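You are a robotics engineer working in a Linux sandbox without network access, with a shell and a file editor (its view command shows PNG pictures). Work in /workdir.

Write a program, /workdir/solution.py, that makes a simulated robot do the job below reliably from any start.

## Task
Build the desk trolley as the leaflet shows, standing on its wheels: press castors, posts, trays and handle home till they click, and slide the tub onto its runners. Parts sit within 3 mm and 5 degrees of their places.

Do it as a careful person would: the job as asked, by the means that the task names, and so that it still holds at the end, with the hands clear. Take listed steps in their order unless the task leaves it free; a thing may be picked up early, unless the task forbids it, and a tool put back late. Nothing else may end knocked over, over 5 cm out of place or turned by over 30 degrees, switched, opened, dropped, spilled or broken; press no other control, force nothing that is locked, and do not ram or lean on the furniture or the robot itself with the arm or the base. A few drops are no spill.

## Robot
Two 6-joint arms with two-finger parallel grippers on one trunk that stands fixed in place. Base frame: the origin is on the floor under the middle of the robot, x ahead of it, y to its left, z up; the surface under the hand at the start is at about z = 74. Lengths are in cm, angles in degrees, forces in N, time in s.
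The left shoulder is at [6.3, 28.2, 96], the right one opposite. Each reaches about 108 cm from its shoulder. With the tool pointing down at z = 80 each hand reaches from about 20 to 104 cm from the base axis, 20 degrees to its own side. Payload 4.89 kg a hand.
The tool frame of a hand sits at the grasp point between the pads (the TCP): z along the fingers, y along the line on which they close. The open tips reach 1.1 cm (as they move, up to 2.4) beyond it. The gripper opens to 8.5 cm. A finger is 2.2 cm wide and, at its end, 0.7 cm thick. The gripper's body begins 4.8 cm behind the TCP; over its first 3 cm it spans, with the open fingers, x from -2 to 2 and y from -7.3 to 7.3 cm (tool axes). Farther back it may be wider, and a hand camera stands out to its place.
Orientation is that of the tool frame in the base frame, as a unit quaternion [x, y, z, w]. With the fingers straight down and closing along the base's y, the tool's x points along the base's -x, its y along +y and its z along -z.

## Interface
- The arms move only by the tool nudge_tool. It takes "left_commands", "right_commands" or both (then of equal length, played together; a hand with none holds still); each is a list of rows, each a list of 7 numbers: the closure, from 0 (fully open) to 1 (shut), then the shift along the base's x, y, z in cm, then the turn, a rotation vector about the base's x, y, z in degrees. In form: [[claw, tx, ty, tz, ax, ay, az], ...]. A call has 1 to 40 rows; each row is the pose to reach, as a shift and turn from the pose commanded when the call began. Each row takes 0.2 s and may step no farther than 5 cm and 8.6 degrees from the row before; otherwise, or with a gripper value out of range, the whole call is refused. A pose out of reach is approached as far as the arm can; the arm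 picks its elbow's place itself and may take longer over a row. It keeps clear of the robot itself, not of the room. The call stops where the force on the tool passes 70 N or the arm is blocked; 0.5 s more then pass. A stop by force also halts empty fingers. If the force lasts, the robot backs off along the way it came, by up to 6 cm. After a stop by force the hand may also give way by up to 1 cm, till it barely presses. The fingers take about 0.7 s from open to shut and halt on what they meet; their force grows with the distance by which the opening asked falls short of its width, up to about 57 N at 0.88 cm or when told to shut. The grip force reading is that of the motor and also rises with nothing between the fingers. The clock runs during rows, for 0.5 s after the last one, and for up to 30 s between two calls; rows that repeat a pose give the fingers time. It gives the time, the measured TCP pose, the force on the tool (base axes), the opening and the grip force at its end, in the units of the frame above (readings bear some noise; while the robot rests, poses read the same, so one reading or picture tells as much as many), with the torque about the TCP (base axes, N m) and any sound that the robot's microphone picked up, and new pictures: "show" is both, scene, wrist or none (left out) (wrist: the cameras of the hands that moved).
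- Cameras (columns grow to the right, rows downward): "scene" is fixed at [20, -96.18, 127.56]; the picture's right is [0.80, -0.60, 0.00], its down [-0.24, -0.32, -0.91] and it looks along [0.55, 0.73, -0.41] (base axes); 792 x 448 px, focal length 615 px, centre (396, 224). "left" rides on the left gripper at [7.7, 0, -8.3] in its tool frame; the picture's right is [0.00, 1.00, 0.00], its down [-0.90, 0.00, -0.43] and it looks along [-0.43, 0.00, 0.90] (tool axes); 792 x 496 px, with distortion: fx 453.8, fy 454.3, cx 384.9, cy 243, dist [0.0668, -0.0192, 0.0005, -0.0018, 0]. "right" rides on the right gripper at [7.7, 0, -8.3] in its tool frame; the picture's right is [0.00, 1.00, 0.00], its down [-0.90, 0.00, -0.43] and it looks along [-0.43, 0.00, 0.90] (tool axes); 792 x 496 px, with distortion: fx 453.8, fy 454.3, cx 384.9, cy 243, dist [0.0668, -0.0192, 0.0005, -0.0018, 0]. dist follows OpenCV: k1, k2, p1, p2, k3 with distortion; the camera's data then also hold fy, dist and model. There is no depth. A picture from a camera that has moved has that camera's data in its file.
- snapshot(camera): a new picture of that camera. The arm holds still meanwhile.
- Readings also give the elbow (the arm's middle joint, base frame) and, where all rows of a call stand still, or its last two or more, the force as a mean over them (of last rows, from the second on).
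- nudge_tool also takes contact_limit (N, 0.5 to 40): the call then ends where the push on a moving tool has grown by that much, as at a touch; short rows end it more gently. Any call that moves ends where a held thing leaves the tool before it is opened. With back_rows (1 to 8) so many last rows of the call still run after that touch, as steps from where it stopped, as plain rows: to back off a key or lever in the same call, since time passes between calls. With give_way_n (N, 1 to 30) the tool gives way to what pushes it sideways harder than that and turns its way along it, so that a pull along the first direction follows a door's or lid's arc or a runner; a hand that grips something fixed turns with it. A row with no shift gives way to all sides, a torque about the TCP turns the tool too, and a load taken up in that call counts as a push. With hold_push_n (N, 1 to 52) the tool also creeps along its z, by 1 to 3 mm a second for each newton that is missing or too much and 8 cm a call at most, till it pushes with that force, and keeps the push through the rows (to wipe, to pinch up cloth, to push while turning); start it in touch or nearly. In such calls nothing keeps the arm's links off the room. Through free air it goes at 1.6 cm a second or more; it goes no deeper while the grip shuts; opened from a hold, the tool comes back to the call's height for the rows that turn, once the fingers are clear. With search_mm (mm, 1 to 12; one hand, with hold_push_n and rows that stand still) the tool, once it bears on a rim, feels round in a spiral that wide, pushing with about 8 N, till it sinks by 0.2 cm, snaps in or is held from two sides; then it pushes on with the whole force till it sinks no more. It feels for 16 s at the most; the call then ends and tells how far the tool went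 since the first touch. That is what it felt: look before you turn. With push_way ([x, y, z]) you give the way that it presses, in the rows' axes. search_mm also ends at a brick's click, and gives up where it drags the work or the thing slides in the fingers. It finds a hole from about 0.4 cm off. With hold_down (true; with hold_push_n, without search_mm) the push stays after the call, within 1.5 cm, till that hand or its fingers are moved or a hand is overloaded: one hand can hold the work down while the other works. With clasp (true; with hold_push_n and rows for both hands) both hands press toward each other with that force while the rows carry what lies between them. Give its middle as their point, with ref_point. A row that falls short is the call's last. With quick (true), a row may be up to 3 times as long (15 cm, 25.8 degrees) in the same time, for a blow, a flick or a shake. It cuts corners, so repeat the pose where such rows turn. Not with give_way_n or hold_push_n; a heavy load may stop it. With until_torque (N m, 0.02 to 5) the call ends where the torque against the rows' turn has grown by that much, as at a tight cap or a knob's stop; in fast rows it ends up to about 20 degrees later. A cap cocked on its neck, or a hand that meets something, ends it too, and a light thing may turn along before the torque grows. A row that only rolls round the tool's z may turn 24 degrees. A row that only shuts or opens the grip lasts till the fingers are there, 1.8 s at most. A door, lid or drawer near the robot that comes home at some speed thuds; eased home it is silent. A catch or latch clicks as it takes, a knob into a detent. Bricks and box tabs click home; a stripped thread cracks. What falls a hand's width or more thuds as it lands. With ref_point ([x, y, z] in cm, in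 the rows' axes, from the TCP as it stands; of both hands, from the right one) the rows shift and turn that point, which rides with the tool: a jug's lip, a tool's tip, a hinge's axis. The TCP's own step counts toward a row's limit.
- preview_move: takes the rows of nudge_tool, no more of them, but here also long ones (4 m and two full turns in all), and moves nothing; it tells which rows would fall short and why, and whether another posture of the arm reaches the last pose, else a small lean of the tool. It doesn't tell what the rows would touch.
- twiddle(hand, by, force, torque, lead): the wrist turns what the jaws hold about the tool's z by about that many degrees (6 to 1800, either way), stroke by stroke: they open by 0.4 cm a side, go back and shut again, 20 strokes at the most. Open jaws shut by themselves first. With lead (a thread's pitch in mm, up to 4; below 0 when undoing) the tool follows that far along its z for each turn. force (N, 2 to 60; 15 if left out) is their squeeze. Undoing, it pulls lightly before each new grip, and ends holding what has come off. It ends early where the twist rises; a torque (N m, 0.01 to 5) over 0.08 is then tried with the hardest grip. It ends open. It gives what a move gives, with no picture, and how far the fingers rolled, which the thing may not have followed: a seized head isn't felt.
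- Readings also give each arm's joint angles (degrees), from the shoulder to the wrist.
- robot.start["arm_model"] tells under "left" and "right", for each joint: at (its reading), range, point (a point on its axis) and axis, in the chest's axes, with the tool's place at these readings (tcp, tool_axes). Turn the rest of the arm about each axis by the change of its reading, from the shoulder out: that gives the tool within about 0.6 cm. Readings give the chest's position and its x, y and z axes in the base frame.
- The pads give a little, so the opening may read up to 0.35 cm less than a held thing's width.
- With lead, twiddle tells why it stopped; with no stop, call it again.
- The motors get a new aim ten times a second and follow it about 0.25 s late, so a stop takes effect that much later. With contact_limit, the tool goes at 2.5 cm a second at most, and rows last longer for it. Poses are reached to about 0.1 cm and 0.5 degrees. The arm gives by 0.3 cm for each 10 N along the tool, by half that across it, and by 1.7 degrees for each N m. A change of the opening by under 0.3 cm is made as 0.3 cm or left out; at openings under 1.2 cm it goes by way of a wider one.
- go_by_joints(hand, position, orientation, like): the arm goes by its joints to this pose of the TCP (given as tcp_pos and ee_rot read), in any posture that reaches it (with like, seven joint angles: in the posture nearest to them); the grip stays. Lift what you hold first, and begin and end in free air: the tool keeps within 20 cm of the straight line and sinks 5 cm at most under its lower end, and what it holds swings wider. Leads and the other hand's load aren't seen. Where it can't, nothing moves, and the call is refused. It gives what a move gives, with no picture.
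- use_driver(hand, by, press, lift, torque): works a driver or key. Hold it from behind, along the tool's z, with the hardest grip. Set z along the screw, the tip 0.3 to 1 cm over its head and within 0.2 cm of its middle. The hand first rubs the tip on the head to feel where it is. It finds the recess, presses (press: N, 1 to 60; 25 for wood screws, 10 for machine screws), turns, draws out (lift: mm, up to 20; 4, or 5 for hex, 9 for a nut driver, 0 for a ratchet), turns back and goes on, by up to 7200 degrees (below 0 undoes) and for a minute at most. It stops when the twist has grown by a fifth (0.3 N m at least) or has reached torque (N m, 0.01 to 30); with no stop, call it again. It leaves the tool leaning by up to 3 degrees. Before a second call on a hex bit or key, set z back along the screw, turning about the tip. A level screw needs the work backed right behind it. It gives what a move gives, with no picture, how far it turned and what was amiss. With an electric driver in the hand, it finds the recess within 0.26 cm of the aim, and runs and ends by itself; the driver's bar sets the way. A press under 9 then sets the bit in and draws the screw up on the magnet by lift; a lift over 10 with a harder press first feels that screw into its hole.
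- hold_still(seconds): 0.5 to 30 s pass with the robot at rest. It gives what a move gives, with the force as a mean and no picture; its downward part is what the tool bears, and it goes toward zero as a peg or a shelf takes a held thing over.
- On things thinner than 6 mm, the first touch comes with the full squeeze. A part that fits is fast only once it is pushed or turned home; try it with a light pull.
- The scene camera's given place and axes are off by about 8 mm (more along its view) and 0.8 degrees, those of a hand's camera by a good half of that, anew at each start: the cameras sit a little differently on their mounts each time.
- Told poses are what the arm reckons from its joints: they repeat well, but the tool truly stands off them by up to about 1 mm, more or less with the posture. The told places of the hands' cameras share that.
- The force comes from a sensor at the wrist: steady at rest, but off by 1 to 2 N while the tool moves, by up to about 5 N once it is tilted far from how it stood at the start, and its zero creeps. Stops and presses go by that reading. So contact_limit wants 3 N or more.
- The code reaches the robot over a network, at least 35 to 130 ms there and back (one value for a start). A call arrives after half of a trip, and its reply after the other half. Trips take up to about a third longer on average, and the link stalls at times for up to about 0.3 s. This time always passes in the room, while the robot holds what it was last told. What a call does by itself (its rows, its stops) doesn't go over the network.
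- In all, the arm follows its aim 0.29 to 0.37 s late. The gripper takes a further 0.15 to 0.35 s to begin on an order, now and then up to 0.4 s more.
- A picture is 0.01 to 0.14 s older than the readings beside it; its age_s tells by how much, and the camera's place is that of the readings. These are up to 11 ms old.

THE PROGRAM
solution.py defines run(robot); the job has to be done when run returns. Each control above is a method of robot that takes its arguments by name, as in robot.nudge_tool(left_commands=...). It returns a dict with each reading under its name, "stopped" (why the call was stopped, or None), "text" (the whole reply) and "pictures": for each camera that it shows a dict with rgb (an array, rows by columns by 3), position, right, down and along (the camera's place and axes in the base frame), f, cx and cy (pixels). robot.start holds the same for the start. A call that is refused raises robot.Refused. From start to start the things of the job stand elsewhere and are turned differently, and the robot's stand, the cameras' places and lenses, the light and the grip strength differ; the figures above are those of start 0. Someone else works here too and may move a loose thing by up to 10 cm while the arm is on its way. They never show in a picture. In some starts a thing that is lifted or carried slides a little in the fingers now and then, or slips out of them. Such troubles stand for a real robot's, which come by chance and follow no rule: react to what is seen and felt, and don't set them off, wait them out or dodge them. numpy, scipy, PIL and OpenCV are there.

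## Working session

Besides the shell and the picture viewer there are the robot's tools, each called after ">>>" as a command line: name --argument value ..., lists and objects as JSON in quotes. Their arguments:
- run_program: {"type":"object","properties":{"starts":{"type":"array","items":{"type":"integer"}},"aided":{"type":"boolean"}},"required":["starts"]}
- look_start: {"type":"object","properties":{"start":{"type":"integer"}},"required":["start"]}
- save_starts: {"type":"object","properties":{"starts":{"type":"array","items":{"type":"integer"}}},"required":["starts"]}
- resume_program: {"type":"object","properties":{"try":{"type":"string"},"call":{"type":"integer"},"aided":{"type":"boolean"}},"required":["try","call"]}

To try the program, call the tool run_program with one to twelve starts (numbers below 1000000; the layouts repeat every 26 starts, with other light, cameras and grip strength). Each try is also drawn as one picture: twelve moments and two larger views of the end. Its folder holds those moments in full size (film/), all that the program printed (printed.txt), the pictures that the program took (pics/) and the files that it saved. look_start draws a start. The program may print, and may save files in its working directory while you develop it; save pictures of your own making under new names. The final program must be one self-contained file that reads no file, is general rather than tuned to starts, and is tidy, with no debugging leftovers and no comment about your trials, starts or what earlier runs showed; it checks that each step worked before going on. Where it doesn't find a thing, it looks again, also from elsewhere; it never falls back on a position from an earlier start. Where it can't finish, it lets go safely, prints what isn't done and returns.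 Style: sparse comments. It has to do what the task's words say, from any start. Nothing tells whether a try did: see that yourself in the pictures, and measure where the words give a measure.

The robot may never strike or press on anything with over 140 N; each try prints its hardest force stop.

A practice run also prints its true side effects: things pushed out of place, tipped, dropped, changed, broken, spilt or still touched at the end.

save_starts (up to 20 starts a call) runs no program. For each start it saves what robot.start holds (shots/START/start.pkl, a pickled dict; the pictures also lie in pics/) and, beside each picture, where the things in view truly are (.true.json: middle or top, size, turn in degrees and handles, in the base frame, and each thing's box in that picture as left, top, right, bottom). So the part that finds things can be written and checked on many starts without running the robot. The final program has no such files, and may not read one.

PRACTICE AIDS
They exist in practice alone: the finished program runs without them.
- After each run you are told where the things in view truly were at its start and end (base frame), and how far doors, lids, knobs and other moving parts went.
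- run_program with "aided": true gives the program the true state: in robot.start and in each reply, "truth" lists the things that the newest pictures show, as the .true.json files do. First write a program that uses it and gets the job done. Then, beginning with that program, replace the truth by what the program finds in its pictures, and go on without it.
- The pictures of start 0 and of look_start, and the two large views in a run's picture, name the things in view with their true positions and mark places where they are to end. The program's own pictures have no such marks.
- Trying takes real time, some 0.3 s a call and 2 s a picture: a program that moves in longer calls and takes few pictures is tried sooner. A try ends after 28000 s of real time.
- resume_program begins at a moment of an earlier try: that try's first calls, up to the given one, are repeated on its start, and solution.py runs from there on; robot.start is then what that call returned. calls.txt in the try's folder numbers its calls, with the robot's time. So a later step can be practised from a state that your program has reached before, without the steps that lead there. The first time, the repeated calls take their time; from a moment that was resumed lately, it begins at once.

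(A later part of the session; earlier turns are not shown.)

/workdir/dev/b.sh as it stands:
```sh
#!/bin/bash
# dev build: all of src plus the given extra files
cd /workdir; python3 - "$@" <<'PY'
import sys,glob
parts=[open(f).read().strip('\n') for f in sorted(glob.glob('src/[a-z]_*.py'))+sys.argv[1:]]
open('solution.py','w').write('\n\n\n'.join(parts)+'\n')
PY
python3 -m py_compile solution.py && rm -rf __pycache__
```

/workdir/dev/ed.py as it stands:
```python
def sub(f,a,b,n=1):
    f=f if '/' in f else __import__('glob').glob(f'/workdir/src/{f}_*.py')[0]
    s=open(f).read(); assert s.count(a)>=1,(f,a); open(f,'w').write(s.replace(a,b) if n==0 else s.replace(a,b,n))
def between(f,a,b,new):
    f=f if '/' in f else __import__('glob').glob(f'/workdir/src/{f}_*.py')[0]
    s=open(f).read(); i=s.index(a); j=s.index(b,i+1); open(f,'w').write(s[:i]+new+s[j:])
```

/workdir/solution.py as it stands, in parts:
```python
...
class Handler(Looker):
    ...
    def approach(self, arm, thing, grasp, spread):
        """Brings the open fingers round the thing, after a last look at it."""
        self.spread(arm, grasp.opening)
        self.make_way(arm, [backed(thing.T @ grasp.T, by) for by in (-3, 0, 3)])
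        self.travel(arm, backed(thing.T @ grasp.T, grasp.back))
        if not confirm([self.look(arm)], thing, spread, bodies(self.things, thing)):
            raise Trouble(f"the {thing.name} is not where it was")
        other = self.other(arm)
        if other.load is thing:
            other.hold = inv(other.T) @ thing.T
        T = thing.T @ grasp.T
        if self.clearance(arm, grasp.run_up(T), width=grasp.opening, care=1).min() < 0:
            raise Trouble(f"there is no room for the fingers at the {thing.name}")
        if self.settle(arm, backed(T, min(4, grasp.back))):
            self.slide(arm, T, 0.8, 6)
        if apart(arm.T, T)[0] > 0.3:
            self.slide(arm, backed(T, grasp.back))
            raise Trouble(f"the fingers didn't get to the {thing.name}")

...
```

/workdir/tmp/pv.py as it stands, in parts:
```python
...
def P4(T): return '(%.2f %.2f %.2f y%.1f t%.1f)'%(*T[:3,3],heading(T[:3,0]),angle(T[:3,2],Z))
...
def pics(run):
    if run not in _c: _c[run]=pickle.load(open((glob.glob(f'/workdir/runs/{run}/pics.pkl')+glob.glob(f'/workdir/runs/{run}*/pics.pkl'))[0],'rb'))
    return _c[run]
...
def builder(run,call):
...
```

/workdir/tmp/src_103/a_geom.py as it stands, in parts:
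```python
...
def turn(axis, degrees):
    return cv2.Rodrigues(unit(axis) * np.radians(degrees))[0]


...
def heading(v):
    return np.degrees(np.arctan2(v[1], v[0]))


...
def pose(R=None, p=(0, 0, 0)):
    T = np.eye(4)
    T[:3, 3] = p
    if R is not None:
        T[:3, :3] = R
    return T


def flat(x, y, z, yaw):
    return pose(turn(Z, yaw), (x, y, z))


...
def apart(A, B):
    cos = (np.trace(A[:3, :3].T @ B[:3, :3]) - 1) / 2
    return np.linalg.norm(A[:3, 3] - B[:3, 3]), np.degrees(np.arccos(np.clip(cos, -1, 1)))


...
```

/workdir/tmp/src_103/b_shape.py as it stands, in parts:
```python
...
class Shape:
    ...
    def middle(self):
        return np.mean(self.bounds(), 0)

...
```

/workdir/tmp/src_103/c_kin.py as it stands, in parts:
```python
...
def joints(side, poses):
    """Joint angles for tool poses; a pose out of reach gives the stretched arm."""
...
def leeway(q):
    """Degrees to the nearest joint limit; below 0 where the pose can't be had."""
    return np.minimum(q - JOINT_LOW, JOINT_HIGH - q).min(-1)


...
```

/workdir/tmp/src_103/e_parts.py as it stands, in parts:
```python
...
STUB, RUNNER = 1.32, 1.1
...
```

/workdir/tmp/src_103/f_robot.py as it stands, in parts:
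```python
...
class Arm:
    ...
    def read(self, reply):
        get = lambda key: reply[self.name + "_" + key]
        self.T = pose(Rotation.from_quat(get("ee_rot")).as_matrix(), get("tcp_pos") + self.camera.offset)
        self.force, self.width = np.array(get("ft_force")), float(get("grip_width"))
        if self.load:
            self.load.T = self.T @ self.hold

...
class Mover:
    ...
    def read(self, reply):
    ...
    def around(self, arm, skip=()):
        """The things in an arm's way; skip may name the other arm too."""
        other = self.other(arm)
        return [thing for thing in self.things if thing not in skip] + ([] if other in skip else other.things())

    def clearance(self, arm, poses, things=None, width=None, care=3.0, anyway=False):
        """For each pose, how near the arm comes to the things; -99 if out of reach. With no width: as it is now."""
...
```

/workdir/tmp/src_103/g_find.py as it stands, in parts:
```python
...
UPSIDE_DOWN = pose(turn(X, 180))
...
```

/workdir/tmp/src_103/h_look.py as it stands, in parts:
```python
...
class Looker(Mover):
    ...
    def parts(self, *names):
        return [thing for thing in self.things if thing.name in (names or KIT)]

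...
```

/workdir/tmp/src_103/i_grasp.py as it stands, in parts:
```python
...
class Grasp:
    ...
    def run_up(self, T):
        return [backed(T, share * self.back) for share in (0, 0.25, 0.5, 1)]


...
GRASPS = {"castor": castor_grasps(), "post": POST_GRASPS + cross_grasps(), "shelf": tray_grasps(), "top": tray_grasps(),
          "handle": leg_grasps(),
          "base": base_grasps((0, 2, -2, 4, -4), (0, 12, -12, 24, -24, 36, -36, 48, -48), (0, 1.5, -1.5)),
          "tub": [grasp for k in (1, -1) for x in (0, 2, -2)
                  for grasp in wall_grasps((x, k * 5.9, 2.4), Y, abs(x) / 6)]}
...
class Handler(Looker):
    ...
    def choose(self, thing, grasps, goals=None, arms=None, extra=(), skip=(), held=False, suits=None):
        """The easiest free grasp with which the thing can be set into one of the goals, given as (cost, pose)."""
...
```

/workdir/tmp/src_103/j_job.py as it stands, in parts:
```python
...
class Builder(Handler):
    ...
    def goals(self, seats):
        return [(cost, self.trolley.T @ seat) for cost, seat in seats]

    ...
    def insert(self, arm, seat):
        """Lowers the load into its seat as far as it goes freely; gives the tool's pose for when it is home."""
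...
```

```bash
cd /workdir && sed -n '/== step 3 /,/== step 5 /p' runs/104_start470/log.txt | cut -c1-330; grep -B3 -A8 '!!' runs/104_start496/log.txt | cut -c1-300; grep -c "no room for the fingers" runs/0[789]*/printed.txt runs/10*/printed.txt | grep -v ':0'; sed -n '/^def confirm/,/^def /p' src/g_find.py; python3 tmp/pv.py 104_start470 40 56 72 -c 3 -k 3 -z 200 && echo ok
```

```text
[139 p37 56s] == step 3 wall 417
[139 p37 56s] mount_castor [9.2 5.7 0. ]
[147 p40 61s]    examine -> castor(99.05 -23.43 74.99 y172.6 t51.8) pics [37, 38, 39] scores [0.76]
[149 p41 61s] !! approach there is no room for the fingers at the castor pics [40] scores [0.75]
[149 p41 61s] recover
[175 p53 78s]    take_stock -> base(86.66 -21.31 76.62 y91.2 t179.8) shelf(93.07 21.57 73.99 y78.8 t0.1) top(95.22 -52.94 75.12 y89.9 t0.0) tub(74.06 -60.93 74.02 y110.6 t0.0) handle(80.77 -6.78 75.58 y109.6 t50.8) castor(99.02 -23.42 74.80 y172.6 t47.0) castor(85.60 -45.52 75.02 y88.4 t52.4) 3 8
[175 p53 78s] mount_castor [9.2 5.7 0. ]
[182 p56 83s]    examine -> castor(99.05 -23.43 75.02 y172.9 t51.9) pics [53, 54, 55] scores [0.74]
[185 p57 83s] !! approach there is no room for the fingers at the castor pics [56] scores [0.75]
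[185 p57 83s] recover
[211 p69 99s]    take_stock -> base(86.65 -21.31 76.63 y91.2 t179.9) shelf(93.07 21.57 73.98 y78.8 t0.1) top(95.21 -52.94 75.09 y89.9 t0.0) tub(74.03 -60.95 74.02 y110.6 t0.0) handle(80.75 -6.77 75.57 y109.6 t50.8) castor(85.61 -45.50 74.91 y86.8 t49.7) castor(99.05 -23.48 74.88 y175.2 t49.1) 3 8
[211 p69 99s] mount_castor [9.2 5.7 0. ]
[217 p72 104s]    examine -> castor(99.07 -23.43 75.02 y172.8 t52.3) pics [69, 70, 71] scores [0.73]
[220 p73 105s] !! approach there is no room for the fingers at the castor pics [72] scores [0.76]
[220 p73 105s] recover
[247 p85 120s]    take_stock -> base(86.66 -21.32 76.59 y91.2 t179.9) shelf(93.07 21.58 73.99 y78.7 t0.1) top(95.23 -52.93 75.10 y89.9 t0.1) tub(74.03 -60.94 74.03 y110.6 t0.0) handle(80.76 -6.78 75.57 y109.6 t50.8) castor(85.60 -45.52 75.04 y88.6 t52.2) castor(99.01 -23.45 74.86 y172.5 t48.5) 3 8
[247 p85 120s] mount_castor [9.2 5.7 0. ]
[254 p88 125s]    examine -> castor(99.05 -23.41 75.01 y173.4 t52.2) pics [85, 86, 87] scores [0.74]
[259 p89 125s]    approach -> right castor(99.18 -23.47 74.88 y173.0 t51.2) G(w2.7 o4.2 c-0.00) tool (96.80 -23.11 76.95 y173.1 t176.7) pics [88] scores [0.75]
[261 p89 125s]    close -> 2.73
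[269 p91 126s]    measure -> castor(92.32 -11.79 81.42 y45.2 t0.4) base(86.64 -21.32 76.68 y91.1 t179.8) hold [-1.05  0.01  3.33] swing -26.2 pics [89, 90] scores [0.76, 0.84]
[279 p91 126s]    insert -> [ 0.06 -0.06  0.15] [-0.3  0.1  0.3] tool (92.51 -11.75 81.61 y47.4 t169.7)
[284 p91 126s]    heard: snap
[284 p91 126s]    relax (92.61 -11.69 81.44 y47.3 t168.9) [-4.6 -0.3 25.4] True
[287 p91 126s] == step 4 wall 738
[287 p91 126s] mount_castor [ 9.2 -5.7  0. ]
[296 p94 131s]    examine -> castor(85.58 -45.50 75.02 y86.9 t51.9) pics [92, 93, 91] scores [0.67]
[303 p95 132s]    approach -> right castor(85.61 -45.43 74.95 y87.0 t51.7) G(w1.4 o2.4 c1.62) tool (85.59 -45.87 76.53 y-93.7 t176.6) pics [94] scores [0.77]
[305 p95 132s]    close -> 1.48
[306 p95 132s] put_aside right
[306 p95 133s] set_down right (72.70 -30.37 74.98 y87.0 t51.7)
[310 p95 133s]    STOP row 12 (right hand): touch; the [72.71, -30.79, 76.51] [-0.3, 0.0, 1.7]
[310 p95 133s]    relax (72.71 -30.81 76.52 y-93.7 t176.6) [-0.2  0.   2.2] True
[321 p98 136s]    examine -> castor(72.76 -30.21 75.03 y90.7 t51.6) pics [96, 97, 95] scores [0.73]
[328 p99 136s]    approach -> right castor(72.77 -30.19 74.96 y90.5 t51.6) G(w2.7 o4.2 c-0.00) tool (72.64 -27.77 76.97 y-88.8 t176.3) pics [98] scores [0.81]
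[330 p99 136s]    close -> 2.68
[336 p101 137s]    measure -> castor(80.75 -12.23 81.25 y137.6 t0.6) base(86.76 -21.35 76.62 y90.9 t179.8) hold [ 1.81 -0.05  3.04] swing -22.9 pics [99, 100] scores [0.69, 0.78]
[346 p101 137s]    insert -> [ 0.01 -0.    0.15] [ 0.8 -0.4  0.4] tool (80.65 -11.98 81.58 y-46.0 t155.6)
[351 p101 137s]    heard: snap
[351 p101 137s]    relax (80.70 -11.96 81.44 y-45.5 t155.3) [-8.4 -1.8 32.7] True
[354 p101 137s] == step 5 wall 837
[134 p37 56s] == step 3 wall 422
[134 p37 56s] mount_castor [9.2 5.7 0. ]
[142 p40 61s]    examine -> castor(98.98 -23.36 74.97 y172.0 t51.2) pics [37, 38, 39] scores [0.75]
[144 p41 61s] !! approach there is no room for the fingers at the castor pics [40] scores [0.76]
[144 p41 61s] recover
[170 p53 77s]    take_stock -> base(86.55 -21.49 76.63 y89.8 t179.9) shelf(93.00 21.59 74.01 y78.7 t0.0) top(95.13 -52.88 75.11 y89.9 t0.0) tub(73.96 -60.90 74.00 y110.7 t0.0) handle(80.71 -6.74 75.53 y109.7 t50.7) castor(85.55 -45.44 75.01 y88.5 t51.3) castor(98.95 -23.41 74.87 y172.7 t49.3) 3 8
[170 p53 77s] mount_castor [9.2 5.7 0. ]
[177 p56 83s]    examine -> castor(98.98 -23.37 74.98 y172.0 t51.5) pics [53, 54, 55] scores [0.74]
[184 p57 83s]    approach -> right castor(99.11 -23.36 74.91 y172.4 t51.2) G(w2.7 o4.2 c-0.00) tool (96.76 -23.07 77.01 y173.1 t177.0) pics [56] scores [0.75]
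[186 p57 83s]    close -> 2.67
[194 p59 84s]    measure -> castor(92.61 -12.24 81.30 y45.7 t0.4) base(86.56 -21.53 76.59 y89.6 t179.9) hold [-1.06  0.06  3.48] swing -26.3 pics [57, 58] scores [0.76, 0.83]
[204 p59 84s]    insert -> [ 0.02 -0.01  0.21] [-0.5 -0.3  0.1] tool (92.56 -11.99 81.72 y43.7 t169.8)
runs/072_start366/printed.txt:1
runs/080_start405/printed.txt:1
runs/081_start410/printed.txt:1
runs/083_start429/printed.txt:1
runs/095_start8/printed.txt:2
runs/102_start470/printed.txt:3
runs/104_start470/printed.txt:3
runs/104_start496/printed.txt:1
def confirm(views, thing, spread, others=(), plan=COARSE, least=TRUSTED):
    """Fits the thing from where it is thought to be; tells whether it is there."""
    views, before = best_views(views, thing, 4, others), thing.T
    if views:
        fit = refit(views, thing.fit(spread, pivot=np.mean(thing.bounds, 0)), others, plan)
        thing.T = fit.T
        if fit.score > least and presence(views, thing, others) > max(1.05 - fit.score, 0.35):
            return True
    thing.T = before
    return False


def search(views, thing, points, xy, radius, rotations, heights, most, known, size=0.3):
ok
```

```bash
cd /workdir/tmp && cat > nr.py <<'E'
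import sys,time; sys.path.insert(0,'/workdir/tmp')
from pv import *
run='104_start470'
s=builder(run,139); s.whim=0
th=min(s.parts('castor'),key=lambda t:math.dist(t.middle[:2],(99,-23)))
th.T=pics(run)[39]['fits'][-1][1]
corner=np.array([9.2,5.7,0]); outward=heading(np.sign(corner))
seats=[(abs(by)/60,flat(*corner[:2],-STUB,outward+by)@UPSIDE_DOWN) for by in range(-165,181,15)]
p=s.choose(th,GRASPS['castor'],s.goals(seats))
print(p.cost,p.arm.name,P4(th.T@p.grasp.T))
for T in (th.T,pics(run)[40]['fits'][-1][1]):
    th.T=T; print(P4(T))
    for o in s.around(p.arm):
        c=s.clearance(p.arm,p.grasp.run_up(T@p.grasp.T),[o],p.grasp.opening,1)
        if c.min()<1: print('  ',o.name,c)
E
python3 nr.py
```

```text
1.0062985991344018 right (96.41 -23.13 77.01 y173.0 t168.0)
(98.90 -23.42 74.61 y-9.9 t84.0)
   table [0.746 1.    1.    1.   ]
   base [0.205 0.452 0.837 1.   ]
   castor [0.77 0.77 1.   1.  ]
(99.11 -23.43 74.89 y172.5 t50.3)
   table [-99. -99. -99. -99.]
   leaflet [-99. -99. -99. -99.]
   base [-99. -99. -99. -99.]
   shelf [-99. -99. -99. -99.]
   top [-99. -99. -99. -99.]
   tub [-99. -99. -99. -99.]
   holder [-99. -99. -99. -99.]
   post [-99. -99. -99. -99.]
   post [-99. -99. -99. -99.]
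   post [-99. -99. -99. -99.]
   post [-99. -99. -99. -99.]
   post [-99. -99. -99. -99.]
   post [-99. -99. -99. -99.]
   post [-99. -99. -99. -99.]
   post [-99. -99. -99. -99.]
   holder [-99. -99. -99. -99.]
   holder [-99. -99. -99. -99.]
   handle [-99. -99. -99. -99.]
   castor [-99. -99. -99. -99.]
   castor [-99. -99. -99. -99.]
   hand [-99. -99. -99. -99.]
   links [-99. -99. -99. -99.]
```

View /workdir/tmp/a.png

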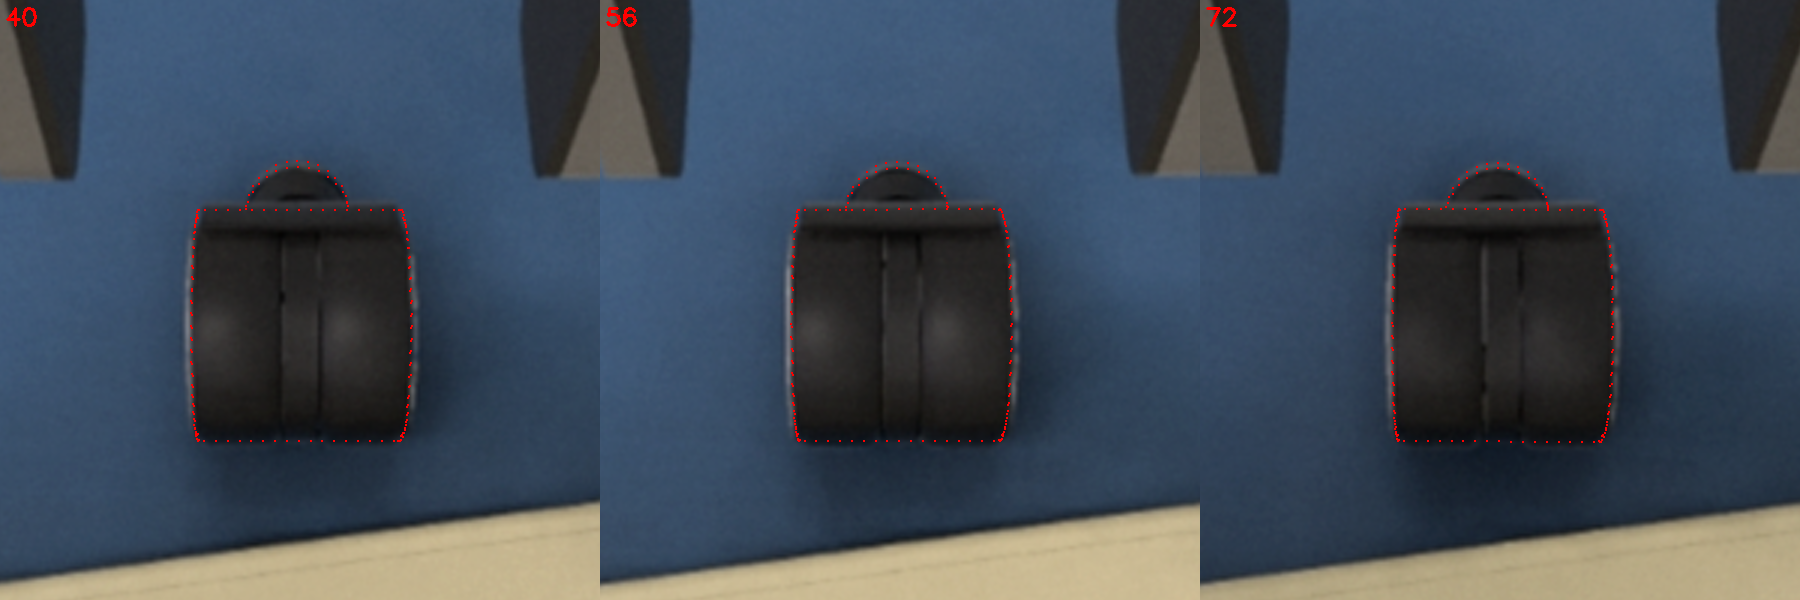

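```bash
cd /workdir/tmp && python3 - <<'E'
s=open('nr.py').read()
s=s.replace("th.T=pics(run)[39]['fits'][-1][1]","th.T=pose(turn(Z,172.6)@turn(Y,-51.8),(99.05,-23.43,74.99)); T2=pics(run)[40]['fits'][-1][1]\nif apart(th.T,T2)[1]>20: th.T=pose(turn(Z,172.6)@turn(Y,51.8),(99.05,-23.43,74.99))")
s=s.replace("if c.min()<1: print('  ',o.name,c)","if -50<c.min()<1: print('  ',o.name,c)\n    print(s.clearance(p.arm,p.grasp.run_up(T@p.grasp.T),[],p.grasp.opening,1), leeway(joints(p.arm.side,p.grasp.run_up(T@p.grasp.T))))")
open('nr.py','w').write(s)
E
python3 nr.py
```

```text
0.6833914896086263 right (96.60 -23.11 77.04 y172.6 t176.2)
(99.05 -23.43 74.99 y172.6 t51.8)
   table [0.858 1.    1.    1.   ]
   base [0.833 1.    1.    1.   ]
   castor [0.77 0.77 1.   1.  ]
[1. 1. 1. 1.] [8.078 8.048 7.81  6.68 ]
(99.11 -23.43 74.89 y172.5 t50.3)
[  1.   1.   1. -99.] [ 2.646  2.236  1.528 -0.983]
```

```bash
cd /workdir && PYTHONPATH=dev python3 - <<'E'
from ed import *
sub('i','if self.clearance(arm, grasp.run_up(T), width=grasp.opening, care=1).min() < 0:','if self.clearance(arm, grasp.run_up(T)[:-1], width=grasp.opening, care=1).min() < 0:')
E
dev/b.sh && cp solution.py tmp/final_105.py && rm -rf tmp/src_105 && cp -r src tmp/src_105 && diff tmp/final_102.py solution.py; awk 'length>120' solution.py; python3 -m pyflakes solution.py 2>&1 | head
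```

```text
2083c2083
<         if self.clearance(arm, grasp.run_up(T), width=grasp.opening, care=1).min() < 0:
---
>         if self.clearance(arm, grasp.run_up(T)[:-1], width=grasp.opening, care=1).min() < 0:
2273,2276c2273,2277
< def grasps_away_from(seat):
<     """By the walls of the tray that has this seat at a corner."""
<     return [Grasp(shifted(grasp.T, (seat[2, 3] - RIM) * Z), WALL, grasp.opening, grasp.cost)
<             for grasp in GRASPS["shelf"] if math.dist(grasp.T[:2, 3], seat[:2, 3]) > 12]
---
> def foot_grasps(seat):
>     """From the side, low on the post in this seat."""
>     return [grasp for spin in range(0, 180, 15)
>             for grasp in fan(apply(seat, 2.8 * Z), turn(Z, spin) @ Y, (55, -55, 70, -70, 85, -85), (1.0,), 2.0, 3.6,
>                              1.5, fussy=0)]
2288c2289
<         self.without_posts = self.trolley.shape
---
>         self.without_posts, self.foot_holds = self.trolley.shape, []
2448a2450,2458
>     @property
>     def deck_grasps(self):
>         return [Grasp(self.deck @ grasp.T, WALL, grasp.opening, grasp.cost) for grasp in GRASPS["shelf"]]
> 
>     def grasps_away_from(self, seat):
>         """For steadying the trolley: by the walls of its highest tray, or by one of its lower posts."""
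>         return [grasp for grasp in self.deck_grasps + self.foot_holds
>                 if math.dist(grasp.T[:2, 3], seat[:2, 3]) > 12]
> 
2493a2504,2505
>         elif self.wanted["shelf"]:
>             self.foot_holds += foot_grasps(seat)
2540c2552
<         plan = self.brace(post, POST_GRASPS, grasps_away_from(seat))
---
>         plan = self.brace(post, POST_GRASPS, self.grasps_away_from(seat))
2558c2570
<             self.poke(post, POST * Z, grasps_away_from(seat))
---
>             self.poke(post, POST * Z, self.grasps_away_from(seat))
2583c2595
<                 arm = self.point_at(self.trolley, apply(seat, POST * Z + lean), grasps_away_from(seat))
---
>                 arm = self.point_at(self.trolley, apply(seat, POST * Z + lean), self.grasps_away_from(seat))
2862,2863c2874
<         grasps = [Grasp(self.deck @ grasp.T, WALL, grasp.opening, grasp.cost) for grasp in GRASPS["shelf"]]
<         return self.carry_base(grasps, sites)
---
>         return self.carry_base(self.deck_grasps, sites)
python3.13: No module named pyflakes
```

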